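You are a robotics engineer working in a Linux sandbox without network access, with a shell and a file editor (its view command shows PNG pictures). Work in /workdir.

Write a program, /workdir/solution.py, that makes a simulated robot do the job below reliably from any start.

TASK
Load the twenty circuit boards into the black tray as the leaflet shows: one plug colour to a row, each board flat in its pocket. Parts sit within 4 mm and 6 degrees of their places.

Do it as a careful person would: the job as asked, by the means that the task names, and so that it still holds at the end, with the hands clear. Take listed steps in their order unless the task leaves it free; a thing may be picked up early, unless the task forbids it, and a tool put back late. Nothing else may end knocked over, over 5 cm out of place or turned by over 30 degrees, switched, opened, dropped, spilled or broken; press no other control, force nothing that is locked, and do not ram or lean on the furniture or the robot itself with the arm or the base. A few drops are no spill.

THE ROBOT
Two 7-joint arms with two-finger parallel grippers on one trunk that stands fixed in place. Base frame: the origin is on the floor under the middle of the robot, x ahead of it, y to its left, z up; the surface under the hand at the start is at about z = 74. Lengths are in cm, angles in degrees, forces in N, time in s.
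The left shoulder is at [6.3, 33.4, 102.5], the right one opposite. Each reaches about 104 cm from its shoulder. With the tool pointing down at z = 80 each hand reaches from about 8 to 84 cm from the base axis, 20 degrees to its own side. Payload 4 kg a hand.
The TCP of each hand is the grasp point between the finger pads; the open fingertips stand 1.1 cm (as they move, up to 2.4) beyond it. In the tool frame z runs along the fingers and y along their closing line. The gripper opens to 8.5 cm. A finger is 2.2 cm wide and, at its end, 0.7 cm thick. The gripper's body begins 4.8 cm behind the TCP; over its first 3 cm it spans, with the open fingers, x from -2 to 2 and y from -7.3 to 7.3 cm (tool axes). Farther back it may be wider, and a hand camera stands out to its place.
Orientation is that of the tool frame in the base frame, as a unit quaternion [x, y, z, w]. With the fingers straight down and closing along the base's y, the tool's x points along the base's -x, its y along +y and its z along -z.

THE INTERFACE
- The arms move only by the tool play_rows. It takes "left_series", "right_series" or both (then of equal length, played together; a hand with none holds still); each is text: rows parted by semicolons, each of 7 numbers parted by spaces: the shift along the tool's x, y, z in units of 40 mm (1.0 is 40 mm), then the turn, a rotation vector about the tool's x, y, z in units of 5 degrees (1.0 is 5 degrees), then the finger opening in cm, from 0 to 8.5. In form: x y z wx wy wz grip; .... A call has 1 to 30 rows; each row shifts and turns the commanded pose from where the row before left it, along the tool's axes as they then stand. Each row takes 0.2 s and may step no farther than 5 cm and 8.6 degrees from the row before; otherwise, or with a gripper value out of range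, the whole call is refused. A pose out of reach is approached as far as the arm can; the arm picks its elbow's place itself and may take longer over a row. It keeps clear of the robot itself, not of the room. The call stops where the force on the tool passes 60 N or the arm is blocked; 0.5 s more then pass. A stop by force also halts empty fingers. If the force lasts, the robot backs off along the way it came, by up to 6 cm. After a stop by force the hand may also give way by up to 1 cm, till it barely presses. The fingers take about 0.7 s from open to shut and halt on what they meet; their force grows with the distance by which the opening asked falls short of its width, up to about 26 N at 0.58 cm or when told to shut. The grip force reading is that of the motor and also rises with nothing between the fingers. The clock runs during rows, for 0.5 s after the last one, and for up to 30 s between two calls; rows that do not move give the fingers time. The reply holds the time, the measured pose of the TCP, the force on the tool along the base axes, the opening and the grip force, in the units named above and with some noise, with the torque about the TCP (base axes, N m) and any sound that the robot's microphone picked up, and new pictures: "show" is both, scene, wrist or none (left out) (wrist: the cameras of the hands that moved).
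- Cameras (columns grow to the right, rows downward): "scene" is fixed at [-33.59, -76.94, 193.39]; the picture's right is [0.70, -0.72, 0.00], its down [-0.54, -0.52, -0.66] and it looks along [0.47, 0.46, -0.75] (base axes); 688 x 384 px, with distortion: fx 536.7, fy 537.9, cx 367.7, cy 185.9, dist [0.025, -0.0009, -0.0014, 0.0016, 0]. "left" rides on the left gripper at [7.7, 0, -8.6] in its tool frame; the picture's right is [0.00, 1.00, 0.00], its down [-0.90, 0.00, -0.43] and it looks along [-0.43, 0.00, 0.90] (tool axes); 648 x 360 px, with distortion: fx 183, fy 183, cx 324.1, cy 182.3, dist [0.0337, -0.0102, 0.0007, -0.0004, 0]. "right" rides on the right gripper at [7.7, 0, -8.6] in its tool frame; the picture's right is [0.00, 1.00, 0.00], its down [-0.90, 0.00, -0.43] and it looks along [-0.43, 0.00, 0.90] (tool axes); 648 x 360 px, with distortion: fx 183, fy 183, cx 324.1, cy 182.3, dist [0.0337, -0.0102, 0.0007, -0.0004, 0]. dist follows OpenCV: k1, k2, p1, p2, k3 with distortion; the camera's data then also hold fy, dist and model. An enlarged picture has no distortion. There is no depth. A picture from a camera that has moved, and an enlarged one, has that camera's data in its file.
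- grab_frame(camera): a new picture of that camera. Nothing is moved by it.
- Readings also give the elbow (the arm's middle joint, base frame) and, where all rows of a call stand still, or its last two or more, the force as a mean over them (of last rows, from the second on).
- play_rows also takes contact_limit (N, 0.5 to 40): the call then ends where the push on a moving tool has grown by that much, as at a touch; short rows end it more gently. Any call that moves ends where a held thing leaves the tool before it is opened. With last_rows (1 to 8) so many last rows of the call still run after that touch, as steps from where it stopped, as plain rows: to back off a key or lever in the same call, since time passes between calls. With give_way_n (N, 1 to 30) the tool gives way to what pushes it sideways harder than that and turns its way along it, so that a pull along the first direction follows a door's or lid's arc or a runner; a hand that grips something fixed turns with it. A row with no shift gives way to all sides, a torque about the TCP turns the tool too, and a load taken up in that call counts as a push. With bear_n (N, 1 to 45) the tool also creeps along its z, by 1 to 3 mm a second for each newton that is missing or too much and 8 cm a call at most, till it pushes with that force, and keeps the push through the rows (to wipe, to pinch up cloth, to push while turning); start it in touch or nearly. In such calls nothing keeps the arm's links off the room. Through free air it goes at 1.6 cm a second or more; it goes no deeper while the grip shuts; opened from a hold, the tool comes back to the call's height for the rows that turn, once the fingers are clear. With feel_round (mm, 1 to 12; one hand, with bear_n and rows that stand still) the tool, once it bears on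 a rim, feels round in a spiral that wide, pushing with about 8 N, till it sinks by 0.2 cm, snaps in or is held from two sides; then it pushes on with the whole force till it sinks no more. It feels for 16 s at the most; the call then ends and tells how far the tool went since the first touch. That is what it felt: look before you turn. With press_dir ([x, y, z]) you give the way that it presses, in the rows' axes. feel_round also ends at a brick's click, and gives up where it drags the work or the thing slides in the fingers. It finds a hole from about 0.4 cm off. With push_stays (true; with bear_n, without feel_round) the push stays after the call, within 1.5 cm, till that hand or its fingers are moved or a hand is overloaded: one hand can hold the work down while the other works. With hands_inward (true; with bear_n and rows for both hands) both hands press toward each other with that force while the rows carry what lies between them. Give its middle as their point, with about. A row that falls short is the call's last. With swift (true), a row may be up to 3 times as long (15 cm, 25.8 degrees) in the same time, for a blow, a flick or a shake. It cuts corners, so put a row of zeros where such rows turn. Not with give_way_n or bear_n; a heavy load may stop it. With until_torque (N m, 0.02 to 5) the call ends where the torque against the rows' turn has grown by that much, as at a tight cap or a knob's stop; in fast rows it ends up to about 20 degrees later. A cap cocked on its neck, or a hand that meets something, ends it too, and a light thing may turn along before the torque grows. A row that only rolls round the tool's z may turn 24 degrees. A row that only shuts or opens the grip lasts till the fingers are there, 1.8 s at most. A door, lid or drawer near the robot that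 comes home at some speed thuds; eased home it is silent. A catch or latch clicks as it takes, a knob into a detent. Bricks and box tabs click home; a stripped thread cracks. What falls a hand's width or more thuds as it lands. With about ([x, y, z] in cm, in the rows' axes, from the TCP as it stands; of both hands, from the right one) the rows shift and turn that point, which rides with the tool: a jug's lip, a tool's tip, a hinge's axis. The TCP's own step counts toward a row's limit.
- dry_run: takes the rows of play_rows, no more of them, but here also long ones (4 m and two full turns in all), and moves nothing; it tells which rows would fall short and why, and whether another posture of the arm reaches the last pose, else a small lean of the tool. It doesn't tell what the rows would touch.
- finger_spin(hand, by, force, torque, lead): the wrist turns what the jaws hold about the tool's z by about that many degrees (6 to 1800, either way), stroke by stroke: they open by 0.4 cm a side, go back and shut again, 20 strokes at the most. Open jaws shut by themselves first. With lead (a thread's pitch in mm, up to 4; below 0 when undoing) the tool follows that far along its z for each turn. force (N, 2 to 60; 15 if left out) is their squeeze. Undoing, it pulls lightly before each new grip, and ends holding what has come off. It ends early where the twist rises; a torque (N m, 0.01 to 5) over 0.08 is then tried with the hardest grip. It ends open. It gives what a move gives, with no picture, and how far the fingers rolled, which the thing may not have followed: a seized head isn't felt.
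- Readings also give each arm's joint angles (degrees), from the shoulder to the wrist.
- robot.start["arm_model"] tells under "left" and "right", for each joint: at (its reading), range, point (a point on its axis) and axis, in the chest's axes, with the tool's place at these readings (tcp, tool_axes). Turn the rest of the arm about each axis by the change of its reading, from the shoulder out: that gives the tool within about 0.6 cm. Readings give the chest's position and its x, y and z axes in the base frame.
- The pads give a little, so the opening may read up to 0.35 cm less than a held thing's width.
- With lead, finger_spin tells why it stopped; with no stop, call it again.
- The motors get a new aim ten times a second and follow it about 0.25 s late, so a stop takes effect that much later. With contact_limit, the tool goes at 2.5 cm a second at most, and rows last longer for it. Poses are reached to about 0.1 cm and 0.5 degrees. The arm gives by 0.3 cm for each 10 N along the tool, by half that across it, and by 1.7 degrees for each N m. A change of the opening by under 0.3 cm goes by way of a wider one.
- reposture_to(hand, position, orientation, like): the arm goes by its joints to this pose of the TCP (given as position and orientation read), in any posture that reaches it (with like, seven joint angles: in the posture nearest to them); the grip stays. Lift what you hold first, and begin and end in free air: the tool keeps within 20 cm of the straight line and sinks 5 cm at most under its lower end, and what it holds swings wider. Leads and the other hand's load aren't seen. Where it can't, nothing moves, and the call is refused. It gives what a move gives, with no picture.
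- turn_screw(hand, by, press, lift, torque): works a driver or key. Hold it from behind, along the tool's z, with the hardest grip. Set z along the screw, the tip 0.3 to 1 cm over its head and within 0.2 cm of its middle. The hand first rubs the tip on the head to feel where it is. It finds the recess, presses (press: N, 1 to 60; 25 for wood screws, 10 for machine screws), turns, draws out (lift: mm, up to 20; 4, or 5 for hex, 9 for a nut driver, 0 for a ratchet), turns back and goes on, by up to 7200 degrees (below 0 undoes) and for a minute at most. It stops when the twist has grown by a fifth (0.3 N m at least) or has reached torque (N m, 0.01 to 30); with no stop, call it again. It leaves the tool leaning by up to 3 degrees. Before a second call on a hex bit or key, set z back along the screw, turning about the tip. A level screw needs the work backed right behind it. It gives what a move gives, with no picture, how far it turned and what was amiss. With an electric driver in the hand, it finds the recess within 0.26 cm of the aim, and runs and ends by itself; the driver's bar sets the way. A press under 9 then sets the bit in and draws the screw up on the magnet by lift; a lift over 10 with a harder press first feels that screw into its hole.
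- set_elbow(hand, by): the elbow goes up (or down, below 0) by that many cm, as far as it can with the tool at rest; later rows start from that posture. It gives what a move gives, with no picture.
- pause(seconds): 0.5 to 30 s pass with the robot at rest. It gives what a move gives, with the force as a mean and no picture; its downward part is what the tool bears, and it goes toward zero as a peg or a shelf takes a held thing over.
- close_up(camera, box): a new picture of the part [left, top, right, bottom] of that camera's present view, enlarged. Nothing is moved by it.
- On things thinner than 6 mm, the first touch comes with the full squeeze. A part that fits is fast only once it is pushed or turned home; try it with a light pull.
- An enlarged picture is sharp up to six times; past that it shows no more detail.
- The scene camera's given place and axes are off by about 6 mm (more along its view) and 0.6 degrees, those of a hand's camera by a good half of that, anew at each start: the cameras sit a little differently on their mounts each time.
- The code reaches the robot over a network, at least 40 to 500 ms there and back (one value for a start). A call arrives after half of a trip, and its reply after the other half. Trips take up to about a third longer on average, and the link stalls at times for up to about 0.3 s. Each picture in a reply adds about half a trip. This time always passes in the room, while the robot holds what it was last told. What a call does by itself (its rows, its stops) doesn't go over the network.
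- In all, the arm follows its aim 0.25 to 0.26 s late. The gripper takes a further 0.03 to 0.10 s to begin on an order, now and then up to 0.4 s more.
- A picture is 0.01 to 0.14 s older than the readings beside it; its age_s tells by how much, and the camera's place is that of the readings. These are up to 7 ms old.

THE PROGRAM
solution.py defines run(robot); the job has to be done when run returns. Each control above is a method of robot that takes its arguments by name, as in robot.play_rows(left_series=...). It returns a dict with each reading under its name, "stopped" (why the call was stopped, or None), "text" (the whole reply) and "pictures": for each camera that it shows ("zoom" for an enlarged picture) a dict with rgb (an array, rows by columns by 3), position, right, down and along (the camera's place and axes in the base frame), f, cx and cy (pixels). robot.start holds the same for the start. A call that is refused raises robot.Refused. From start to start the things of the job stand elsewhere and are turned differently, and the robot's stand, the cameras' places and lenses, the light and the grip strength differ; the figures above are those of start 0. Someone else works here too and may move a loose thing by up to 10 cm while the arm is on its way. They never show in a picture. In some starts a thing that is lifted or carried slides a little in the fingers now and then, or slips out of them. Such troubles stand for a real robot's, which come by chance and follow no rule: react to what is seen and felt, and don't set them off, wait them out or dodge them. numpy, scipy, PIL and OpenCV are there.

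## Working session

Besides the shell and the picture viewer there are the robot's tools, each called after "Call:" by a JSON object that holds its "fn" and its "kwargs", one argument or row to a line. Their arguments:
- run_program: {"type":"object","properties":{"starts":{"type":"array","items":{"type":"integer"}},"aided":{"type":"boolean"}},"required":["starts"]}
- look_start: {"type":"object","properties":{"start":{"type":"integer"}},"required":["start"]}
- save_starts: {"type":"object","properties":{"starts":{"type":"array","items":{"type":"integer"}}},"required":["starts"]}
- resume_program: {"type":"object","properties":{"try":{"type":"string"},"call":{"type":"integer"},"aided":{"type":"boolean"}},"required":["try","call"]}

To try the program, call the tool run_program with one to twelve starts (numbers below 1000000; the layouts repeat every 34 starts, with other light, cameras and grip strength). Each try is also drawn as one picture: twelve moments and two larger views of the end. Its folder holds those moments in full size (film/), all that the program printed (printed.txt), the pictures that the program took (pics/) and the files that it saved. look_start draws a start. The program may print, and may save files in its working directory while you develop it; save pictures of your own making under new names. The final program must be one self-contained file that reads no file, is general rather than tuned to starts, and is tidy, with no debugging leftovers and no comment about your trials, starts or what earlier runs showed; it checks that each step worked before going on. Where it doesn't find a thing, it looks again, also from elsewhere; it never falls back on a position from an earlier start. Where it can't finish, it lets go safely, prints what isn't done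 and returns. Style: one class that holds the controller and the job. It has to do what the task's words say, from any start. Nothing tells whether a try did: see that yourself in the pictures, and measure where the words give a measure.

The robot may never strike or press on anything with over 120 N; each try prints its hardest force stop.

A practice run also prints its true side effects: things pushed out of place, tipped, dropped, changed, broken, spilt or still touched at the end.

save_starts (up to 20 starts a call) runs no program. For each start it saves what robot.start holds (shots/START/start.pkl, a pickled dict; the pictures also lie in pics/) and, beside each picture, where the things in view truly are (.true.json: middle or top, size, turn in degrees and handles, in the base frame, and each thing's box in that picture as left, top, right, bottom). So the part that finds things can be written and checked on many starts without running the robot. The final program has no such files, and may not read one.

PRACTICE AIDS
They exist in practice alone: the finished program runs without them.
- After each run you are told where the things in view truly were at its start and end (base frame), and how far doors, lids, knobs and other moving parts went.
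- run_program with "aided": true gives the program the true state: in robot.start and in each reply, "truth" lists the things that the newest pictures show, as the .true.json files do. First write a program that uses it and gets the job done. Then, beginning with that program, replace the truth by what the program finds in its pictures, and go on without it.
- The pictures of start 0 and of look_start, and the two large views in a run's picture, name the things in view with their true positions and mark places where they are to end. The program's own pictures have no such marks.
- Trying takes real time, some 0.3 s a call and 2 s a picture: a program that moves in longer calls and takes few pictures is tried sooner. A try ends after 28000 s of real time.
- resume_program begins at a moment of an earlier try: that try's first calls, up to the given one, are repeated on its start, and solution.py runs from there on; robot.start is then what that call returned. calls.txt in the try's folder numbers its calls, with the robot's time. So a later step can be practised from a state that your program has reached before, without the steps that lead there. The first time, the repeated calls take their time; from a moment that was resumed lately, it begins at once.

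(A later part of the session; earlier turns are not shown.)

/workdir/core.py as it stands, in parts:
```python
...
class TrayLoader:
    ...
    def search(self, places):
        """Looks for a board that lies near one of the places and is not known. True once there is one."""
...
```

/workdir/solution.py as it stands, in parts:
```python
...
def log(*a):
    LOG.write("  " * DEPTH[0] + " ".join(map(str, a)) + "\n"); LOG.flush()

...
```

View /workdir/v/b.png

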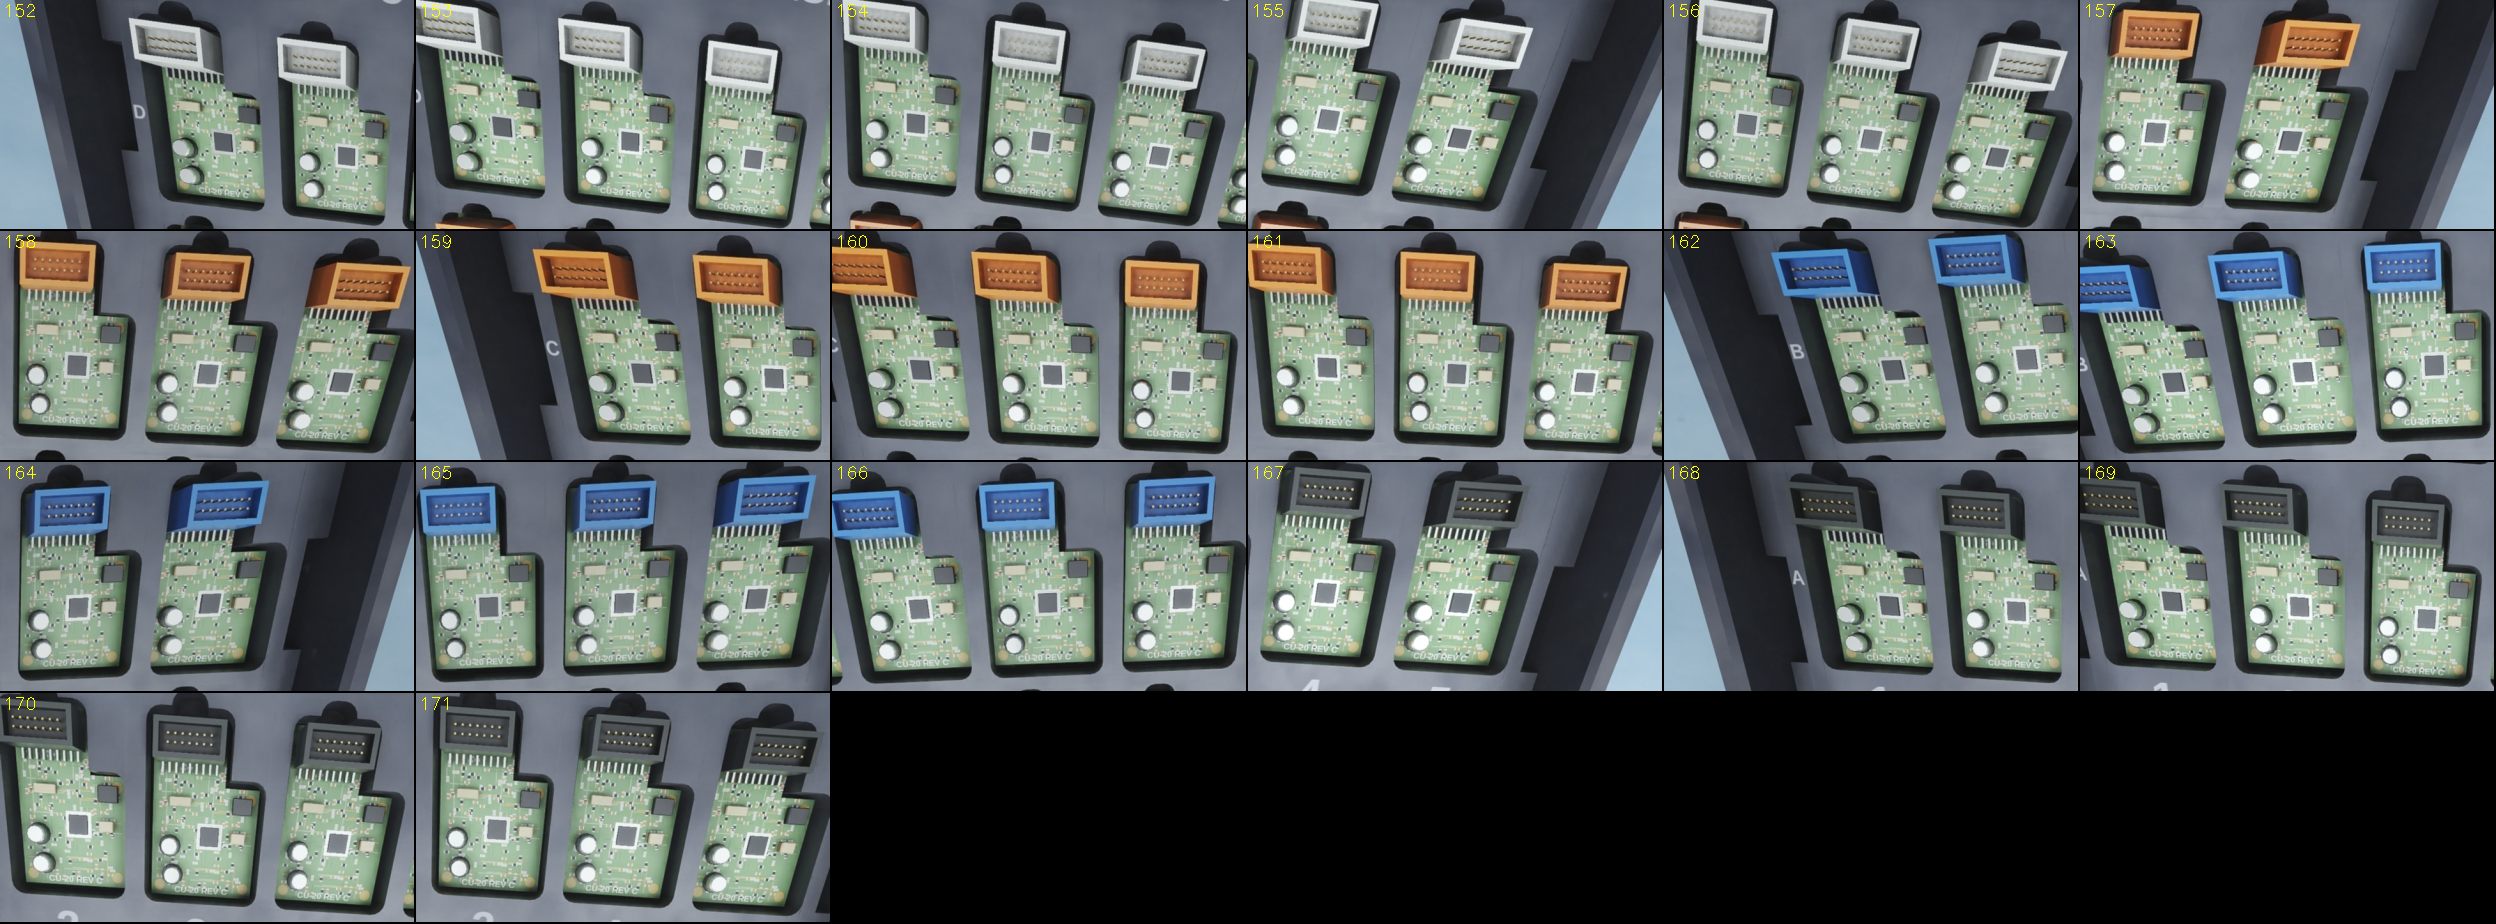

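Call:
{"fn": "run_program", "kwargs": {
  "starts": [4,8,16,22,7,2,12,1]
}}

```text
start 4: the program ran to its end; ended at 1252 s after 704 calls; force stops 0; side effects: none; picture: runs/013_start4/film.png
truly, at the start (base frame, cm): white-plug board middle [76.1, -54.4, 75.1], turned 85.0 degrees; white-plug board middle [67.0, -29.8, 75.1], turned 17.0 degrees; white-plug board middle [48.3, -31.4, 75.1], turned -138.0 degrees; white-plug board middle [96.1, 28.8, 75.1], turned 21.0 degrees; white-plug board middle [50.7, -57.6, 75.1], turned 94.0 degrees; orange-plug board middle [80.6, -30.2, 75.1], turned 21.0 degrees; orange-plug board middle [50.7, 32.0, 75.1], turned 94.0 degrees; orange-plug board middle [79.7, 27.2, 75.1], turned 82.0 degrees; orange-plug board middle [38.0, 56.1, 75.1], turned -64.0 degrees; orange-plug board middle [39.1, -57.9, 75.1], turned 4.0 degrees; blue-plug board middle [52.5, 55.0, 75.2], turned 7.0 degrees; blue-plug board middle [79.1, -43.5, 75.2], turned -148.0 degrees; blue-plug board middle [64.7, 28.3, 75.2], turned 78.0 degrees; blue-plug board middle [66.9, -42.0, 75.2], turned 171.0 degrees; blue-plug board middle [53.9, -45.0, 75.2], turned 86.0 degrees; black-plug board middle [63.7, -63.0, 75.2], turned 92.0 degrees
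truly, at the end (base frame, cm): white-plug board middle [82.0, 14.8, 78.2], turned -90.0 degrees; white-plug board middle [82.0, 7.4, 78.2], turned -90.0 degrees; white-plug board middle [81.8, -7.3, 78.2], turned -90.0 degrees; white-plug board middle [81.9, -14.8, 78.2], turned -90.0 degrees; white-plug board middle [81.9, 0.1, 78.2], turned -90.0 degrees; orange-plug board middle [70.6, -7.3, 78.2], turned -90.0 degrees; orange-plug board middle [70.7, 7.2, 78.2], turned -90.0 degrees; orange-plug board middle [70.9, -0.1, 78.2], turned -90.0 degrees; orange-plug board middle [70.7, 14.7, 78.2], turned -90.0 degrees; orange-plug board middle [70.8, -14.7, 78.2], turned -90.0 degrees; blue-plug board middle [59.5, 14.6, 78.3], turned -90.0 degrees; blue-plug board middle [59.5, 0.0, 78.3], turned -90.0 degrees; blue-plug board middle [59.5, 7.2, 78.3], turned -90.0 degrees; blue-plug board middle [59.5, -7.4, 78.3], turned -90.0 degrees; blue-plug board middle [59.6, -14.7, 78.3], turned -90.0 degrees; black-plug board middle [48.2, -14.7, 78.3], turned -90.0 degrees
All twenty boards sit in their pockets.
picks 27 calls 704 pics 176 sim 1252 real 913 cpu 48

start 8: the program ran to its end; ended at 878 s after 640 calls; force stops 0; side effects: none; picture: runs/013_start8/film.png
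truly, at the start (base frame, cm): white-plug board middle [68.1, -42.1, 75.1], turned 137.0 degrees; white-plug board middle [40.4, -16.2, 75.1], turned -18.0 degrees; white-plug board middle [29.4, -15.4, 75.1], turned -102.0 degrees; white-plug board middle [66.1, 45.8, 75.1], turned -63.0 degrees; white-plug board middle [52.1, -14.9, 75.1], turned -29.0 degrees; orange-plug board middle [72.7, -21.2, 75.1], turned -79.0 degrees; orange-plug board middle [33.8, 43.2, 75.1], turned -104.0 degrees; orange-plug board middle [50.1, 44.4, 75.1], turned -151.0 degrees; orange-plug board middle [30.3, 73.8, 75.1], turned 24.0 degrees; orange-plug board middle [41.8, -41.9, 75.1], turned 129.0 degrees; blue-plug board middle [43.7, 73.3, 75.2], turned -98.0 degrees; blue-plug board middle [62.2, -14.3, 75.2], turned 175.0 degrees; blue-plug board middle [68.3, 72.7, 75.2], turned 65.0 degrees; blue-plug board middle [59.6, -29.9, 75.2], turned -31.0 degrees; blue-plug board middle [43.9, -29.4, 75.2], turned -142.0 degrees; black-plug board middle [29.2, -41.3, 75.2], turned -145.0 degrees
truly, at the end (base frame, cm): white-plug board middle [71.9, 0.3, 78.2], turned -90.0 degrees; white-plug board middle [72.0, 15.1, 78.2], turned -90.0 degrees; white-plug board middle [71.9, 29.8, 78.2], turned -90.0 degrees; white-plug board middle [72.2, 22.3, 78.2], turned -89.0 degrees; white-plug board middle [71.9, 7.6, 78.2], turned -91.0 degrees; orange-plug board middle [60.9, 7.8, 78.2], turned -90.0 degrees; orange-plug board middle [60.7, 22.4, 78.2], turned -90.0 degrees; orange-plug board middle [60.7, 14.9, 78.2], turned -89.0 degrees; orange-plug board middle [60.9, 29.6, 78.2], turned -90.0 degrees; orange-plug board middle [60.7, 0.3, 78.2], turned -90.0 degrees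; blue-plug board middle [49.5, 29.7, 78.3], turned -90.0 degrees; blue-plug board middle [49.6, 14.9, 78.3], turned -90.0 degrees; blue-plug board middle [49.7, 22.1, 78.3], turned -90.0 degrees; blue-plug board middle [49.4, 7.6, 78.3], turned -90.0 degrees; blue-plug board middle [49.5, 0.4, 78.3], turned -90.0 degrees; black-plug board middle [38.4, 0.3, 78.3], turned -89.0 degrees
All twenty boards sit in their pockets.
picks 23 calls 640 pics 163 sim 878 real 736 cpu 43

start 16: the program ran to its end; ended at 938 s after 603 calls; force stops 0; side effects: none; picture: runs/013_start16/film.png
truly, at the start (base frame, cm): white-plug board middle [76.1, -45.0, 75.1], turned 161.0 degrees; white-plug board middle [55.8, -17.6, 75.1], turned 18.0 degrees; white-plug board middle [40.0, -19.3, 75.1], turned -110.0 degrees; white-plug board middle [65.0, 40.5, 75.1], turned -17.0 degrees; white-plug board middle [55.1, -30.5, 75.1], turned -65.0 degrees; orange-plug board middle [76.0, -19.4, 75.1], turned -9.0 degrees; orange-plug board middle [40.9, 39.6, 75.1], turned 138.0 degrees; orange-plug board middle [52.3, 37.7, 75.1], turned 8.0 degrees; orange-plug board middle [40.3, 67.5, 75.1], turned 144.0 degrees; orange-plug board middle [63.3, -49.1, 75.1], turned 107.0 degrees; blue-plug board middle [56.2, 67.1, 75.2], turned 4.0 degrees; blue-plug board middle [67.5, -18.6, 75.2], turned 0.0 degrees; blue-plug board middle [72.6, 52.4, 75.2], turned -68.0 degrees; blue-plug board middle [70.1, -30.9, 75.2], turned -103.0 degrees; blue-plug board middle [41.5, -32.5, 75.2], turned -17.0 degrees; black-plug board middle [41.3, -47.8, 75.2], turned -160.0 degrees
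truly, at the end (base frame, cm): white-plug board middle [81.9, 9.9, 78.2], turned -90.0 degrees; white-plug board middle [82.0, 2.7, 78.2], turned -90.0 degrees; white-plug board middle [82.1, 17.4, 78.2], turned -90.0 degrees; white-plug board middle [81.8, 24.8, 78.2], turned -90.0 degrees; white-plug board middle [82.0, -4.7, 78.2], turned -90.0 degrees; orange-plug board middle [70.7, 2.7, 78.2], turned -90.0 degrees; orange-plug board middle [70.7, 17.2, 78.2], turned -90.0 degrees; orange-plug board middle [70.7, 9.8, 78.2], turned -90.0 degrees; orange-plug board middle [70.8, 24.8, 78.2], turned -90.0 degrees; orange-plug board middle [70.7, -4.7, 78.2], turned -90.0 degrees; blue-plug board middle [59.6, 24.7, 78.3], turned -90.0 degrees; blue-plug board middle [59.5, 2.7, 78.3], turned -90.0 degrees; blue-plug board middle [59.6, 17.4, 78.3], turned -90.0 degrees; blue-plug board middle [59.7, 10.1, 78.3], turned -90.0 degrees; blue-plug board middle [59.7, -4.8, 78.3], turned -90.0 degrees; black-plug board middle [48.5, -4.7, 78.3], turned -90.0 degrees
All twenty boards sit in their pockets.
picks 21 calls 603 pics 155 sim 938 real 822 cpu 43

start 22: the program ran to its end; ended at 1312 s after 724 calls; force stops 0; side effects: none; picture: runs/013_start22/film.png
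truly, at the start (base frame, cm): white-plug board middle [69.7, -47.8, 75.1], turned 57.0 degrees; white-plug board middle [77.5, -32.0, 75.1], turned 16.0 degrees; white-plug board middle [55.6, -21.2, 75.1], turned 172.0 degrees; white-plug board middle [69.1, 40.0, 75.1], turned -158.0 degrees; white-plug board middle [61.4, -34.0, 75.1], turned 169.0 degrees; orange-plug board middle [78.0, -15.9, 75.1], turned 93.0 degrees; orange-plug board middle [41.1, 38.2, 75.1], turned 92.0 degrees; orange-plug board middle [55.5, 39.9, 75.1], turned -23.0 degrees; orange-plug board middle [41.6, 65.5, 75.1], turned -91.0 degrees; orange-plug board middle [57.1, -48.3, 75.1], turned -162.0 degrees; blue-plug board middle [56.1, 54.1, 75.2], turned -85.0 degrees; blue-plug board middle [39.8, -21.5, 75.2], turned -168.0 degrees; blue-plug board middle [63.8, 67.4, 75.2], turned 43.0 degrees; blue-plug board middle [67.9, -17.4, 75.2], turned -1.0 degrees; blue-plug board middle [43.1, -44.5, 75.2], turned 13.0 degrees; black-plug board middle [46.9, -32.9, 75.2], turned -113.0 degrees
truly, at the end (base frame, cm): white-plug board middle [82.0, 2.5, 78.2], turned -91.0 degrees; white-plug board middle [81.9, 10.0, 78.2], turned -90.0 degrees; white-plug board middle [82.0, 24.8, 78.2], turned -90.0 degrees; white-plug board middle [81.8, 17.4, 78.2], turned -90.0 degrees; white-plug board middle [81.9, -4.8, 78.2], turned -91.0 degrees; orange-plug board middle [70.8, 2.6, 78.2], turned -91.0 degrees; orange-plug board middle [70.9, 24.7, 78.2], turned -90.0 degrees; orange-plug board middle [70.7, 9.9, 78.2], turned -90.0 degrees; orange-plug board middle [70.8, 17.4, 78.2], turned -89.0 degrees; orange-plug board middle [70.7, -4.7, 78.2], turned -90.0 degrees; blue-plug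 board middle [59.6, 24.8, 78.3], turned -91.0 degrees; blue-plug board middle [59.5, -4.7, 78.3], turned -90.0 degrees; blue-plug board middle [59.5, 17.4, 78.3], turned -90.0 degrees; blue-plug board middle [59.5, 9.9, 78.3], turned -90.0 degrees; blue-plug board middle [59.6, 2.6, 78.3], turned -90.0 degrees; black-plug board middle [48.3, -4.8, 78.3], turned -90.0 degrees
All twenty boards sit in their pockets.
picks 26 calls 724 pics 181 sim 1312 real 997 cpu 53

start 7: the program ran to its end; ended at 1137 s after 648 calls; force stops 0; side effects: none; picture: runs/013_start7/film.png
truly, at the start (base frame, cm): white-plug board middle [66.9, -46.0, 75.1], turned -53.0 degrees; white-plug board middle [46.2, -20.8, 75.1], turned -179.0 degrees; white-plug board middle [35.3, -17.7, 75.1], turned 80.0 degrees; white-plug board middle [93.1, 48.7, 75.1], turned 146.0 degrees; white-plug board middle [47.0, -33.3, 75.1], turned 80.0 degrees; orange-plug board middle [76.5, -23.3, 75.1], turned 98.0 degrees; orange-plug board middle [37.8, 37.5, 75.1], turned 4.0 degrees; orange-plug board middle [47.1, 41.3, 75.1], turned -171.0 degrees; orange-plug board middle [46.5, 67.2, 75.1], turned 30.0 degrees; orange-plug board middle [51.5, -46.1, 75.1], turned 145.0 degrees; blue-plug board middle [58.8, 59.4, 75.2], turned 163.0 degrees; blue-plug board middle [62.3, -19.0, 75.2], turned -30.0 degrees; blue-plug board middle [81.0, 55.6, 75.2], turned -7.0 degrees; blue-plug board middle [62.6, -31.8, 75.2], turned 158.0 degrees; blue-plug board middle [36.0, -28.1, 75.2], turned 11.0 degrees; black-plug board middle [35.7, -45.6, 75.2], turned 49.0 degrees
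truly, at the end (base frame, cm): white-plug board middle [76.9, 10.0, 78.2], turned -90.0 degrees; white-plug board middle [76.9, 24.8, 78.2], turned -90.0 degrees; white-plug board middle [76.9, -4.7, 78.2], turned -90.0 degrees; white-plug board middle [77.0, 17.2, 78.2], turned -91.0 degrees; white-plug board middle [77.0, 2.5, 78.2], turned -91.0 degrees; orange-plug board middle [65.8, 2.6, 78.2], turned -90.0 degrees; orange-plug board middle [65.7, 24.6, 78.2], turned -90.0 degrees; orange-plug board middle [65.9, 9.9, 78.2], turned -90.0 degrees; orange-plug board middle [65.8, 17.2, 78.2], turned -90.0 degrees; orange-plug board middle [65.7, -4.7, 78.2], turned -90.0 degrees; blue-plug board middle [54.5, 24.5, 78.3], turned -90.0 degrees; blue-plug board middle [54.7, -4.8, 78.3], turned -91.0 degrees; blue-plug board middle [54.6, 17.3, 78.3], turned -89.0 degrees; blue-plug board middle [54.6, 2.7, 78.3], turned -90.0 degrees; blue-plug board middle [54.6, 9.8, 78.3], turned -91.0 degrees; black-plug board middle [43.3, -4.7, 78.3], turned -90.0 degrees
All twenty boards sit in their pockets.
picks 22 calls 648 pics 161 sim 1137 real 846 cpu 41

start 2: the program ran to its end; ended at 1284 s after 860 calls; force stops 0; side effects: none; picture: runs/013_start2/film.png
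truly, at the start (base frame, cm): white-plug board middle [63.6, -66.3, 75.1], turned -119.0 degrees; white-plug board middle [70.7, -52.8, 75.1], turned -152.0 degrees; white-plug board middle [34.9, -38.1, 75.1], turned -93.0 degrees; white-plug board middle [67.2, 19.1, 75.1], turned -112.0 degrees; white-plug board middle [43.4, -51.8, 75.1], turned 69.0 degrees; orange-plug board middle [75.3, -39.3, 75.1], turned -109.0 degrees; orange-plug board middle [32.7, 17.0, 75.1], turned -86.0 degrees; orange-plug board middle [27.7, 34.0, 75.1], turned -83.0 degrees; orange-plug board middle [44.9, 56.2, 75.1], turned -171.0 degrees; orange-plug board middle [39.4, -63.1, 75.1], turned -95.0 degrees; blue-plug board middle [52.1, 21.7, 75.2], turned 17.0 degrees; blue-plug board middle [55.8, -37.9, 75.2], turned -116.0 degrees; blue-plug board middle [80.5, 20.1, 75.2], turned 103.0 degrees; blue-plug board middle [55.3, -49.2, 75.2], turned -169.0 degrees; blue-plug board middle [31.3, -50.3, 75.2], turned 104.0 degrees; black-plug board middle [27.1, -64.3, 75.2], turned 135.0 degrees
truly, at the end (base frame, cm): white-plug board middle [71.8, -10.0, 78.2], turned -90.0 degrees; white-plug board middle [72.0, -2.8, 78.2], turned -90.0 degrees; white-plug board middle [71.9, -24.7, 78.2], turned -90.0 degrees; white-plug board middle [71.9, 4.7, 78.2], turned -90.0 degrees; white-plug board middle [72.0, -17.6, 78.2], turned -90.0 degrees; orange-plug board middle [60.9, -9.9, 78.2], turned -91.0 degrees; orange-plug board middle [60.8, -2.7, 78.2], turned -90.0 degrees; orange-plug board middle [60.8, -24.7, 78.2], turned -90.0 degrees; orange-plug board middle [60.7, 4.6, 78.2], turned -90.0 degrees; orange-plug board middle [60.7, -17.5, 78.2], turned -90.0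 degrees; blue-plug board middle [49.6, 4.8, 78.3], turned -90.0 degrees; blue-plug board middle [49.7, -9.9, 78.3], turned -89.0 degrees; blue-plug board middle [49.4, -2.6, 78.3], turned -90.0 degrees; blue-plug board middle [49.7, -17.4, 78.3], turned -89.0 degrees; blue-plug board middle [49.6, -24.6, 78.3], turned -90.0 degrees; black-plug board middle [38.4, -24.8, 78.3], turned -90.0 degrees
All twenty boards sit in their pockets.
picks 21 calls 860 pics 240 sim 1284 real 1007 cpu 52

start 12: the program ran to its end; ended at 999 s after 595 calls; force stops 0; side effects: none; picture: runs/013_start12/film.png
truly, at the start (base frame, cm): white-plug board middle [44.0, -56.3, 75.1], turned 97.0 degrees; white-plug board middle [45.5, -31.0, 75.1], turned 161.0 degrees; white-plug board middle [29.0, -27.7, 75.1], turned 77.0 degrees; white-plug board middle [57.5, 31.7, 75.1], turned 132.0 degrees; white-plug board middle [51.0, -45.8, 75.1], turned 59.0 degrees; orange-plug board middle [74.2, -30.8, 75.1], turned -15.0 degrees; orange-plug board middle [42.7, 35.7, 75.1], turned -105.0 degrees; orange-plug board middle [43.3, 27.0, 75.1], turned -89.0 degrees; orange-plug board middle [29.7, 57.0, 75.1], turned 69.0 degrees; orange-plug board middle [66.7, -42.7, 75.1], turned -121.0 degrees; blue-plug board middle [43.4, 60.2, 75.2], turned -83.0 degrees; blue-plug board middle [60.9, -27.3, 75.2], turned -86.0 degrees; blue-plug board middle [55.4, 48.5, 75.2], turned 18.0 degrees; blue-plug board middle [72.7, -56.3, 75.2], turned 112.0 degrees; blue-plug board middle [28.8, -47.7, 75.2], turned 45.0 degrees; black-plug board middle [45.4, -66.4, 75.2], turned -2.0 degrees
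truly, at the end (base frame, cm): white-plug board middle [71.8, -14.8, 78.2], turned -90.0 degrees; white-plug board middle [72.0, -7.4, 78.2], turned -90.0 degrees; white-plug board middle [71.8, 7.3, 78.2], turned -90.0 degrees; white-plug board middle [71.8, 14.7, 78.2], turned -90.0 degrees; white-plug board middle [71.9, 0.0, 78.2], turned -90.0 degrees; orange-plug board middle [60.7, -7.3, 78.2], turned -90.0 degrees; orange-plug board middle [60.8, 7.4, 78.2], turned -90.0 degrees; orange-plug board middle [60.6, 0.0, 78.2], turned -90.0 degrees; orange-plug board middle [60.7, 14.6, 78.2], turned -90.0 degrees; orange-plug board middle [60.5, -14.9, 78.2], turned -90.0 degrees; blue-plug board middle [49.4, 14.6, 78.3], turned -90.0 degrees; blue-plug board middle [49.6, -7.4, 78.3], turned -90.0 degrees; blue-plug board middle [49.4, 7.3, 78.3], turned -90.0 degrees; blue-plug board middle [49.6, -0.1, 78.3], turned -90.0 degrees; blue-plug board middle [49.6, -14.7, 78.3], turned -91.0 degrees; black-plug board middle [38.3, -14.8, 78.3], turned -90.0 degrees
All twenty boards sit in their pockets.
picks 20 calls 595 pics 151 sim 999 real 758 cpu 37

start 1: the program ran to its end; ended at 908 s after 623 calls; force stops 0; side effects: none; picture: runs/013_start1/film.png
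truly, at the start (base frame, cm): white-plug board middle [76.5, -62.3, 75.1], turned -71.0 degrees; white-plug board middle [78.2, -33.6, 75.1], turned 14.0 degrees; white-plug board middle [30.9, -42.3, 75.1], turned -168.0 degrees; white-plug board middle [63.9, 25.2, 75.1], turned 74.0 degrees; white-plug board middle [49.9, -48.6, 75.1], turned -43.0 degrees; orange-plug board middle [57.6, -35.2, 75.1], turned 178.0 degrees; orange-plug board middle [38.3, 22.3, 75.1], turned -116.0 degrees; orange-plug board middle [80.6, 37.9, 75.1], turned 39.0 degrees; orange-plug board middle [37.4, 50.2, 75.1], turned 24.0 degrees; orange-plug board middle [51.5, -62.9, 75.1], turned 109.0 degrees; blue-plug board middle [47.3, 52.8, 75.2], turned 11.0 degrees; blue-plug board middle [63.3, -48.9, 75.2], turned -106.0 degrees; blue-plug board middle [68.8, 50.5, 75.2], turned -153.0 degrees; blue-plug board middle [77.4, -49.3, 75.2], turned -28.0 degrees; blue-plug board middle [42.4, -33.4, 75.2], turned 176.0 degrees; black-plug board middle [36.7, -61.1, 75.2], turned 146.0 degrees
truly, at the end (base frame, cm): white-plug board middle [77.0, -12.3, 78.2], turned -90.0 degrees; white-plug board middle [76.9, -5.0, 78.2], turned -90.0 degrees; white-plug board middle [77.0, 9.8, 78.2], turned -90.0 degrees; white-plug board middle [77.0, 2.4, 78.2], turned -90.0 degrees; white-plug board middle [76.9, -19.7, 78.2], turned -90.0 degrees; orange-plug board middle [65.5, -12.3, 78.2], turned -90.0 degrees; orange-plug board middle [65.6, -4.9, 78.2], turned -90.0 degrees; orange-plug board middle [65.7, 2.4, 78.2], turned -90.0 degrees; orange-plug board middle [65.7, 9.8, 78.2], turned -90.0 degrees; orange-plug board middle [65.6, -19.8, 78.2], turned -90.0 degrees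; blue-plug board middle [54.5, 9.8, 78.3], turned -90.0 degrees; blue-plug board middle [54.4, -12.4, 78.3], turned -91.0 degrees; blue-plug board middle [54.5, 2.3, 78.3], turned -90.0 degrees; blue-plug board middle [54.4, -5.1, 78.3], turned -90.0 degrees; blue-plug board middle [54.5, -19.7, 78.3], turned -90.0 degrees; black-plug board middle [43.4, -19.8, 78.3], turned -90.0 degrees
All twenty boards sit in their pockets.
picks 22 calls 623 pics 162 sim 908 real 804 cpu 40
```

```bash
cd /workdir && cat > odd.py <<'E'
import sys,re
for d in sys.argv[1:]:
    L=open(d+'/log.txt').read().split('\n');print('==',d,'boards',sum(l.strip().startswith('board <') for l in L),'maxF',max(max(abs(float(x)) for x in m.split()) for l in L for m in re.findall(r' F \[(.*?)\]',l)))
    for i,l in enumerate(L):
        if re.search(r'False|STOP|REFUSED|EXTRA|TEXT|=reposture|set_elbow|^ *search|^ *inspect|^ *visit|cinf|Traceback|plan_turn',l) and not re.search(r'^ *(travel|=plan leg|deliver|pick leg)',l):
            l=re.sub(r' q \[.*?\]','',l.strip());l=re.sub(r'; the commanded.*','',l);l=re.sub(' +',' ',l)
            print(i+1,l[:170])
E
python3 odd.py runs/013_*
```

```text
== runs/013_start1 boards 20 maxF 2.4
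52 #48 t77.4 set_elbow left rows1 [61.06 4.18 93.28] F [-0.5 0.3 0.4] o 8.52 g 0.1
139 visit <white P(37.39 50.24 74.06 y114.0 t0.0) pk=None>
150 visit <white P(64.08 25.11 74.06 y168.0 t0.0) pk=None>
158 visit <white P(50.11 -48.43 74.06 y48.0 t0.0) pk=None>
169 visit <white P(78.35 -33.50 74.06 y108.0 t0.0) pk=None>
177 visit <white P(76.76 -62.32 74.06 y18.0 t0.0) pk=None>
185 visit <white P(30.94 -42.14 74.06 y-72.0 t0.0) pk=None>
258 =pick False
== runs/013_start12 boards 20 maxF 2.3
52 #48 t88.6 set_elbow left rows1 [56.29 8.83 93.29] F [-0.1 0. 0.4] o 8.49 g 0.0
== runs/013_start16 boards 20 maxF 1.8
170 =measure_held False
171 #120 t177.9 play_rows left rows4 [84.86 25.74 85.14] F [-0.1 0.3 -0.1] o 2.32 g 0.2 STOP stopped in row 1 (left hand): the held thing left the tool
173 search arr(3, 3)
179 inspect [80.94 24.9 79.49]
1003 #473 t758.0 set_elbow left rows1 [51.46 25.65 85.14] F [ 0.3 0. -0.1] o 3.49 g 23.1
== runs/013_start2 boards 19 maxF 2.2
27 #24 t46.8 set_elbow right rows1 [ 60.57 -13.59 91.48] F [0.7 0.5 0.6] o 8.51 g 0.1
141 search list23
303 inspect [88.06 58. 75.06]
335 =inspect False
458 inspect [50.81 56.68 75.43]
492 =inspect False
576 =search False
691 =pick False
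913 #511 t742.2 set_elbow right rows1 [ 42.76 -62.57 81.56] F [-0.5 -0.3 0.2] o 8.5 g 0.0
1147 #611 t903.2 set_elbow left rows1 [52.78 5.79 85.23] F [-0.5 -0.6 0.1] o 3.54 g 33.4
1304 #677 t1007.3 set_elbow right rows1 [ 52.88 -16.34 84.92] F [-0.1 -0.4 -0.6] o 3.46 g 33.9
1593 search list23
1609 inspect [89.6 6.79 75.01]
== runs/013_start22 boards 20 maxF 2.8
236 #151 t268.4 play_rows left rows1 [84.78 18.18 83.48] F [ 0.7 -0.2 -0.1] o 2.27 g 0.1 STOP stopped in row 1 (left hand): the held thing left the tool
237 =settle False
238 =insert False
241 search arr(3, 3)
247 inspect [80.51 17.34 79.91]
337 #195 t349.7 play_rows right rows22 [ 50.74 -13.63 86.24] F [-1.5 0.9 -0.3] o 2.33 g 0.1 STOP stopped in row 15 (right hand): the held thing left the tool
338 =travel False
339 =lay_down False
342 search arr(4, 3)
353 inspect [ 62.24 -34.39 75.15]
574 #297 t534.2 set_elbow left rows1 [45.19 66.73 81.84] F [2.1 0.1 0.4] o 8.53 g 0.0
700 #351 t626.7 play_rows right rows21 [ 68.74 -19.28 86.74] F [-0.6 2.6 0.2] o 2.34 g 0.0 STOP stopped in row 14 (right hand): the held thing left the tool
701 =travel False
704 search arr(3, 3)
715 inspect [ 70.77 -31.97 75.39]
733 plan_turn <orange P(70.48 -32.52 78.18 y52.4 t96.4) pk=None> arr(751, 1101) {'left': (array([inf, inf, inf, ..., inf, inf, inf], shape=(1590,)), array([0.6, 0.6, 0.6, ...
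734 =plan_turn leg<c5.3 <orange P(70.48 -32.52 78.18 y52.4 t96.4) pk=None> right g1515(side1 lean45 var16) -> P(68.04 -29.26 75.99 y90.0 t25.0) pk=False>
756 #378 t681.6 play_rows right rows15 [ 68.93 -31.38 80.59] F [-0.8 -2.1 -2.8] o 4.36 g 0.0 STOP stopped in row 11 (right hand): the held thing left the tool
757 =travel False
758 =lay_down False
761 search [[ 69.09 -30.64 79.38]
768 inspect [ 68.21 -32.26 75.33]
786 plan_turn <orange P(68.01 -32.28 78.72 y-2.7 t99.4) pk=None> arr(751, 1101) {'left': (array([inf, inf, inf, ..., inf, inf, inf], shape=(1590,)), array([0.6, 0.6, 0.6, ...
787 =plan_turn leg<c5.3 <orange P(68.01 -32.28 78.72 y-2.7 t99.4) pk=None> right g1515(side1 lean45 var16) -> P(68.04 -29.26 75.99 y90.0 t25.0) pk=False>
811 #404 t736.8 set_elbow right rows1 [ 68.09 -30.42 79.71] F [-0.6 0.2 -0.2] o 5.79 g 37.0
1479 #684 t1264.0 set_elbow left rows1 [51.35 2.54 85.47] F [ 0. 0.1 -0.3] o 1.82 g 36.6
== runs/013_start4 boards 20 maxF 3.6
512 =pick False
892 =measure_held False
894 #425 t763.6 play_rows right rows8 [ 50.49 -45.83 80.35] F [-1. -0.1 -0.4] o 2.28 g 0.0 STOP stopped in row 1 (right hand): the held thing left the tool
895 =feel_to False
904 =pick False
1066 #497 t895.7 set_elbow left rows1 [51.16 58.13 81.51] F [-0.1 -0.7 -0.4] o 8.5 g 0.1
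1299 #597 t1079.2 play_rows left rows21 [72.35 40.34 86.35] F [ 0.8 -3.3 0.6] o 2.31 g 0.0 STOP stopped in row 8 (left hand): the held thing left the tool
1300 =travel False
1303 search [[71.68 36.94 82.86]
1310 inspect [74.48 43.34 74.96]
== runs/013_start7 boards 20 maxF 1.8
381 #213 reposture_to REFUSED it found no way there; nothing moved
382 =reposture False
383 =travel False
391 #219 reposture_to REFUSED it found no way there; nothing moved
392 =reposture False
393 =travel False
401 #225 reposture_to REFUSED it found no way there; nothing moved
402 =reposture False
403 =travel False
435 =reposture True
941 #450 t795.8 play_rows left rows6 [58.08 10.66 81.77] F [0.2 0. 0.2] o 3.46 g 40.7 STOP stopped in row 5 (left hand): the force on the tool changed by as much as was asked
942 =feel_to False
946 =insert False
== runs/013_start8 boards 20 maxF 3.1
54 #50 t73.8 set_elbow left rows1 [49.21 17.5 92.1 ] F [-0.4 -0.1 -0.3] o 8.51 g 0.1
435 #234 t320.8 play_rows right rows28 [60.66 -4.91 86.5 ] F [0.3 0.3 0. ] o 2.34 g 0.1 STOP stopped in row 22 (right hand): the held thing left the tool
436 =travel False
439 search arr(4, 3)
445 inspect [ 51.16 -11.82 75.07]
649 #326 t441.4 play_rows left rows5 [64.2 23.63 82.26] F [ 0.2 -0.7 1. ] o 1.82 g 34.1 STOP stopped in row 4 (left hand): the force on the tool changed by as much as was ask
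650 =feel_to False
654 =insert False
1026 =measure_held False
1035 =pick False
1212 =measure_held False
1221 =pick False
```

```bash
cd /workdir && f(){ sed -n $2p runs/$1/log.txt | sed -E 's/ +/ /g' | cut -c1-${3:-210}; echo ...; }; grep "board <black" runs/013_start2/log.txt; grep "^ *tray" runs/013_start2/log.txt; f 013_start2 298,310; f 013_start2 455,466;  f 013_start2 1600,1618; f 013_start7 368,442 330; f 013_start7 930,950; f 013_start8 638,656
```

```text
  board <black P(41.50 29.77 74.09 y6.0 t0.0) pk=None> 0.71
  board <black P(63.12 45.83 74.09 y-174.0 t0.0) pk=None> 0.79
  board <black P(50.05 41.63 74.09 y-78.0 t0.0) pk=None> 0.71
  board <black P(27.04 -64.39 74.09 y-132.0 t0.0) pk=None> 0.64
  tray P(55.11 -10.00 78.59 y-0.0 t0.0) [array([-0.36, -0.04, -0.74, -0.28, -0.15,  0.03]), array([ 0.01, -0.07, -0.06, -0.3 ,  0.13, -0.01])] [P(83.51 -54.06 74.09 y-1.0 t0.0)]
 travel left T(66.22 57.54 96.68 y137.1 t6.5)
 #205 t279.4 play_rows left rows13 [66.19 57.51 96.53] F [ 0.6 -0.2 -0.3] o 8.53 g 0.1 q [-35 53 -31 43 18 85 58] 
 =travel True 
 strays view61 [79.11 45. 74.09] 18.00
 =strays [[88.06 58. 75.06]] 
 inspect [88.06 58. 75.06]
 travel left T(79.56 57.21 85.35 y-178.2 t16.4)
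 #208 t282.7 play_rows left rows10 [79.41 57.17 85.33] F [ 0.3 -0.4 -0.1] o 8.53 g 0.1 q [-24 65 -18 36 16 64 12] 
 =travel True 
 strays view62 [88.06 58. 75.06] 8.00
 =strays [] 
 travel left T(83.16 60.00 87.34 y45.6 t39.5)
 #211 t288.5 play_rows left rows22 [83.25 60.17 87.44] F [ 0.2 0.5 -0.2] o 8.53 g 0.0 q [-38 62 -41 62 53 30 124] 
...
 =travel True 
 strays view90 [57.11 47. 74.09] 18.00
 =strays [[50.81 56.68 75.43]] 
 inspect [50.81 56.68 75.43]
 travel left T(44.91 53.56 87.01 y-152.1 t6.5)
 #301 t411.2 play_rows left rows9 [44.94 53.75 87.04] F [ 0.4 -0.1 0.5] o 8.53 g 0.2 q [-28 26 0 109 1 38 0] 
 =travel True 
 strays view91 [50.81 56.68 75.43] 8.00
 =strays [] 
 travel left T(49.63 50.71 87.34 y-15.5 t35.7)
 #304 t416.1 play_rows left rows17 [31.02 49.49 85.25] F [-0.5 -0.2 0.6] o 8.53 g 0.1 q [-42 27 -28 121 31 52 80] 
 #305 t420.0 play_rows left rows16 [49.42 50.62 87.24] F [ 0. -0.3 0.2] o 8.53 g 0.0 q [-39 28 -32 132 111 29 104] 
...
 #800 t1208.7 play_rows left rows9 [63.69 25.61 96.51] F [-0.1 -0.2 0.5] o 8.52 g 0.1 q [ 1 46 -10 53 3 86 138] 
 =travel True 
 strays view211 [58.11 22. 74.09] 18.00
 =strays [] 
 travel left T(74.98 24.64 96.68 y156.7 t6.5)
 #803 t1214.0 play_rows left rows20 [74.97 24.66 96.67] F [ 0.4 0.1 -0.5] o 8.52 g 0.2 q [ 9 56 13 32 -13 87 21] 
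 =travel True 
 strays view212 [81.11 22. 74.09] 18.00
 =strays [[89.6 6.79 75.01]] 
 inspect [89.6 6.79 75.01]
 travel left T(84.55 14.43 84.75 y101.6 t23.9)
 #806 t1218.4 play_rows left rows15 [84.59 14.5 84.87] F [-0.4 -0.4 -0.8] o 8.52 g 0.0 q [ 10 65 1 38 -12 55 74] 
 =travel True 
 strays view213 [89.6 6.79 75.01] 8.00
 =strays [[90.56 5.96 75.3 ]] 
 fits view214 [53, 22, 0, 0, 53, 22, 53, 20, 53, 22, 53, 22, 53, 22, 54, 21, 19, 53] P(91.66 6.25 74.08 y43.5 t0.2)
 =inspect True 
 =search True 
 =recount None 
...
 #206 t368.9 play_rows left rows5 [ 49.98 -23.21 80.48] F [-0.9 -0.7 -0.1] o 3.51 g 40.6 q [ 30 64 -40 59 -152 -50 29] 
 measure_held
 fits view51 [53] P(49.16 -20.35 76.85 y-90.6 t0.3)
 =measure_held True P(49.16 -20.35 76.85 y-90.6 t0.3) dgrip [-0. 0.03 0.01 -0.24 -0.09 -0.09]
 =pick True 
 deliver leg<c0.6 <white P(49.06 -20.29 73.87 y-90.5 t0.0) pk=None> left g7(side0 lean-20 var0) -> P(76.92 17.35 77.39 y0.1 t0.0) pk=True>
 travel left T(79.77 18.18 85.02 y0.2 t20.1)
 #208 dry_run left hand would fall short: row 15, 16, 17, 18, 19, 20, 21, 22, 23, 24, 25, 26 (row 15: joint 6, 7 at its end (1 is at the shoulder); short by 3.5 cm and 12.0 degrees; another posture of the arm reaches the last pose)
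 #209 dry_run left hand would fall short: row 15, 16, 17, 18, 19, 20, 21, 22, 23, 24, 25, 26 (row 15: joint 6, 7 at its end (1 is at the shoulder); short by 0.5 cm and 2.0 degrees; another posture of the arm reaches the last pose)
 #210 dry_run left hand would fall short: row 16, 17, 18, 19, 20, 21, 22, 23, 24, 25, 26 (row 16: joint 6, 7 at its end (1 is at the shoulder); short by 1.9 cm and 17.0 degrees; another posture of the arm reaches the last pose)
 #211 dry_run left hand would fall short: row 7, 8, 9, 10, 11, 12, 13, 14, 15, 16, 17, 18, 19, 20, 21, 22, 23, 24, 25, 26 (row 7: joint 4 at its end (1 is at the shoulder); short by 2.0 cm and 11.0 degrees; another posture of the arm reaches the last pose)
 reposture left T(79.77 18.18 85.02 y0.2 t20.1)
 #212 t374.7 play_rows left rows13 [ 40.66 -3.05 100.02] F [0.4 0.2 0.4] o 3.51 g 40.6 q [ 22 34 -42 77 -157 -78 26] 
 #213 reposture_to REFUSED it found no way there; nothing moved
 =reposture False 
 =travel False 
 travel left T(79.77 18.18 85.02 y0.2 t20.1)
 #214 dry_run left hand would fall short: row 14, 15, 16, 17, 18, 19, 20, 21, 22, 23, 24, 25, 26 (row 14: joint 6, 7 at its end (1 is at the shoulder); short by 1.4 cm and 8.0 degrees; another posture of the arm reaches the last pose)
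 #215 dry_run left hand would fall short: row 15, 16, 17, 18, 19, 20, 21, 22, 23, 24, 25, 26 (row 15: joint 6, 7 at its end (1 is at the shoulder); short by 0.9 cm and 3.0 degrees; another posture of the arm reaches the last pose)
 #216 dry_run left hand would fall short: row 15, 16, 17, 18, 19, 20, 21, 22, 23, 24, 25, 26 (row 15: joint 6, 7 at its end (1 is at the shoulder); short by 0.6 cm and 3.0 degrees; another posture of the arm reaches the last pose)
 #217 dry_run left hand would fall short: row 16, 17, 18, 19, 20, 21, 22, 23, 24, 25, 26 (row 16: joint 6, 7 at its end (1 is at the shoulder); short by 2.1 cm and 17.0 degrees; another posture of the arm reaches the last pose)
 reposture left T(79.77 18.18 85.02 y0.2 t20.1)
 #218 t378.1 play_rows left rows2 [40.53 -3.11 99.88] F [0. 0.1 0.1] o 3.51 g 41.2 q [ 22 34 -42 77 -157 -77 26] 
 #219 reposture_to REFUSED it found no way there; nothing moved
 =reposture False 
 =travel False 
 travel left T(79.77 18.18 85.02 y0.2 t20.1)
 #220 dry_run left hand would fall short: row 14, 15, 16, 17, 18, 19, 20, 21, 22, 23, 24, 25, 26 (row 14: joint 6, 7 at its end (1 is at the shoulder); short by 1.4 cm and 8.0 degrees; another posture of the arm reaches the last pose)
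 #221 dry_run left hand would fall short: row 15, 16, 17, 18, 19, 20, 21, 22, 23, 24, 25, 26 (row 15: joint 6, 7 at its end (1 is at the shoulder); short by 0.8 cm and 3.0 degrees; another posture of the arm reaches the last pose)
 #222 dry_run left hand would fall short: row 15, 16, 17, 18, 19, 20, 21, 22, 23, 24, 25, 26 (row 15: joint 6, 7 at its end (1 is at the shoulder); short by 0.6 cm and 3.0 degrees; another posture of the arm reaches the last pose)
 #223 dry_run left hand would fall short: row 16, 17, 18, 19, 20, 21, 22, 23, 24, 25, 26 (row 16: joint 6, 7 at its end (1 is at the shoulder); short by 2.1 cm and 17.0 degrees; another posture of the arm reaches the last pose)
 reposture left T(79.77 18.18 85.02 y0.2 t20.1)
 #224 t381.4 play_rows left rows2 [40.53 -3.23 99.88] F [-0.6 0.1 -0.2] o 3.51 g 40.6 q [ 22 35 -42 76 -157 -78 26] 
 #225 reposture_to REFUSED it found no way there; nothing moved
 =reposture False 
 =travel False 
 lay_down P(49.06 -20.29 73.87 y-90.5 t0.0)
 travel left T(49.86 -23.16 80.50 y-90.4 t20.1)
 #227 t385.7 play_rows left rows13 [ 49.94 -23.08 80.47] F [-0.3 0.2 0.2] o 3.46 g 40.2 q [ 30 64 -41 60 -151 -49 29] 
 =travel True 
 measure_held
 fits view52 [52] P(49.15 -20.22 76.92 y-90.8 t0.2)
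 =measure_held True P(49.15 -20.22 76.92 y-90.8 t0.2) dgrip [-0.01 0. 0.09 -0.05 0.02 -0.06]
 #229 t388.1 play_rows left rows4 [ 49.78 -23.28 78.96] F [ 0.8 -0.8 -0.3] o 3.46 g 40.6 q [ 30 66 -40 60 -150 -48 28] 
 feel_to left T(49.86 -23.16 77.41 y-90.3 t20.1)
 #230 t390.4 play_rows left rows6 [ 49.81 -23.15 77.51] F [ 0.1 -0.5 1.1] o 3.46 g 40.2 q [ 30 67 -40 61 -150 -46 28] 
 =feel_to True 
 =lay_down True 
 release 0.60
 #231 t392.0 play_rows left rows2 [ 49.77 -23.14 77.48] F [-0.3 -0.5 0.3] o 4.09 g 0.0 q [ 30 67 -40 61 -150 -46 28] 
 #232 t393.7 play_rows left rows4 [ 49.95 -23.22 81.54] F [ 0.3 -0.1 -0.2] o 4.09 g 0.0 q [ 30 64 -40 59 -152 -50 29] 
 #233 t395.4 play_rows left rows2 [ 49.93 -23.16 81.46] F [-0.1 0.1 -0.6] o 8.46 g 0.2 q [ 30 64 -40 59 -152 -50 29] 
 measure left <white P(48.99 -20.29 73.97 y-90.4 t0.2) pk=None>
 fits view53 [53] P(48.93 -20.30 73.86 y-90.3 t0.3)
 =measure True <white P(48.93 -20.30 73.87 y-90.3 t0.0) pk=None>
 =release None 
 =deliver None 
 plan <white P(48.93 -20.30 73.87 y-90.3 t0.0) pk=None>
 =plan leg<c0.7 <white P(48.93 -20.30 73.87 y-90.3 t0.0) pk=None> left g60(side2 lean15 var0) -> P(76.92 17.35 77.39 y0.1 t0.0) pk=True> 
 pick leg<c0.7 <white P(48.93 -20.30 73.87 y-90.3 t0.0) pk=None> left g60(side2 lean15 var0) -> P(76.92 17.35 77.39 y0.1 t0.0) pk=True>
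 travel left T(49.87 -23.34 81.53 y89.7 t15.0)
 #235 dry_run left hand would fall short: row 23, 24, 25 (row 23: joint 7 at its end (1 is at the shoulder); short by 0.4 cm and 2.0 degrees; another posture of the arm reaches the last pose)
 #236 dry_run left hand would fall short: row 23, 24, 25, 26 (row 23: joint 7 at its end (1 is at the shoulder); short by 1.6 cm and 0.0 degrees; another posture of the arm reaches the last pose)
 #237 dry_run left hand would fall short: row 23, 24, 25, 26 (row 23: joint 7 at its end (1 is at the shoulder); short by 2.1 cm and 1.0 degrees; another posture of the arm reaches the last pose)
 reposture left T(49.87 -23.34 81.53 y89.7 t15.0)
 #238 t401.2 play_rows left rows13 [40.62 -3.03 99.81] F [ 0.2 -0.6 0. ] o 8.46 g 0.1 q [ 22 34 -42 77 -157 -77 26] 
 #239 t412.3 reposture_to left rows1 [39.65 -4. 99.88] F [-0.5 0.1 -0.1] o 8.46 g 0.0 q [48 28 1 78 -1 74 44] 
 =reposture True 
 travel left T(49.87 -23.34 81.53 y89.7 t15.0) False
 #241 t416.5 play_rows left rows14 [ 49.97 -23.33 81.53] F [-0.2 -0.3 0. ] o 8.46 g 0.0 q [46 60 -4 52 -7 57 46] 
 =travel True 
 =travel True 
 measure left <white P(48.93 -20.30 73.87 y-90.3 t0.0) pk=None>
 fits view54 [50] P(48.83 -20.30 73.87 y-90.2 t0.2)
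 =measure True <white P(48.83 -20.31 73.89 y-90.2 t0.1) pk=None>
...
 fits view101 [53] P(54.46 10.20 81.29 y0.2 t0.2)
 =measure_held True P(54.46 10.20 81.29 y0.2 t0.2) dgrip [-0. 0.22 -0.02 -0.16 -0.07 -0.02]
 insert P(54.53 9.94 77.39 y0.1 t0.0)
 #445 t788.9 play_rows left rows4 [57.96 10.76 83.24] F [-0.8 0. -0.6] o 3.46 g 40.9 q [ 8 50 -29 77 26 60 139] 
 settle left T(58.00 10.74 82.28 y-0.3 t0.2) arr(6, 3) 0.09
 #446 t790.6 play_rows left rows4 [57.88 10.8 82.16] F [0.4 0.1 0.5] o 3.46 g 40.9 q [ 8 51 -29 77 26 59 138] 
 #447 t791.6 play_rows left rows1 [58.15 10.71 82.38] F [0.5 0.1 0.6] o 3.46 g 41.2 q [ 8 51 -29 76 26 59 138] 
 #448 t792.7 play_rows left rows1 [57.96 10.79 82.21] F [0.4 0. 0. ] o 3.46 g 40.6 q [ 8 51 -29 77 26 59 139] 
 #449 t793.8 play_rows left rows1 [58. 10.75 82.36] F [ 0.2 -0.2 0. ] o 3.46 g 40.4 q [ 8 51 -29 76 26 60 139] 
 =settle True 
 feel_to left T(58.00 10.74 80.86 y-0.3 t0.2)
 #450 t795.8 play_rows left rows6 [58.08 10.66 81.77] F [0.2 0. 0.2] o 3.46 g 40.7 q [ 8 51 -29 77 27 59 138] STOP stopped in row 5 (left hand): the force on the tool changed by as much as was asked; the comman
 =feel_to False 
 measure_held
 fits view102 [53] P(54.62 9.86 78.32 y0.2 t0.4)
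 =measure_held True P(54.62 9.86 78.32 y0.2 t0.4) dgrip [-0. -0.01 0.05 0.07 -0.16 0.01]
 =insert False 
 travel left T(58.01 10.75 84.82 y-0.3 t0.3)
 #453 t799.5 play_rows left rows9 [57.88 10.68 84.89] F [-0.1 0. 0.3] o 3.46 g 40.6 q [ 8 49 -30 76 25 62 140] 
 =travel True 
 measure_held
...
 #322 t437.5 play_rows left rows18 [64.18 23.67 85.29] F [ 0.8 -0.6 -0.2] o 1.82 g 33.8 q [ 10 47 13 73 -22 62 -81] 
 =travel True 
 measure_held
 fits view79 [47] P(60.79 22.48 81.57 y-0.1 t0.4)
 =measure_held True P(60.79 22.48 81.57 y-0.1 t0.4) dgrip [ 0.02 -0.01 0.05 0.13 -0.01 0.01]
 insert P(60.74 22.40 77.54 y0.0 t0.0)
 #324 t439.1 play_rows left rows4 [64.18 23.5 83.52] F [0.5 0.1 0.8] o 1.82 g 33.2 q [ 10 49 13 73 -23 61 -80] 
 settle left T(64.15 23.60 82.63 y-90.1 t10.3) arr(6, 3) 0.09
 #325 t439.9 play_rows left rows1 [64.2 23.59 82.59] F [-0.3 -0.8 -0.7] o 1.82 g 33.6 q [ 10 49 11 74 -22 59 -80] 
 =settle True 
 feel_to left T(64.15 23.60 81.26 y-90.1 t10.3)
 #326 t441.4 play_rows left rows5 [64.2 23.63 82.26] F [ 0.2 -0.7 1. ] o 1.82 g 34.1 q [ 10 50 11 74 -22 59 -80] STOP stopped in row 4 (left hand): the force on the tool changed by as much as was asked; the com
 =feel_to False 
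 measure_held
 fits view80 [47] P(60.76 22.45 78.56 y-0.1 t0.2)
 =measure_held True P(60.76 22.45 78.56 y-0.1 t0.2) dgrip [-0.03 0.02 -0. 0.18 0.12 -0.02]
 =insert False 
 travel left T(64.17 23.60 85.24 y-90.1 t10.5)
 #329 t444.2 play_rows left rows9 [64.02 23.5 85.23] F [-0.6 0.7 -0.1] o 1.82 g 33.4 q [ 10 47 11 73 -22 62 -81] 
...
```

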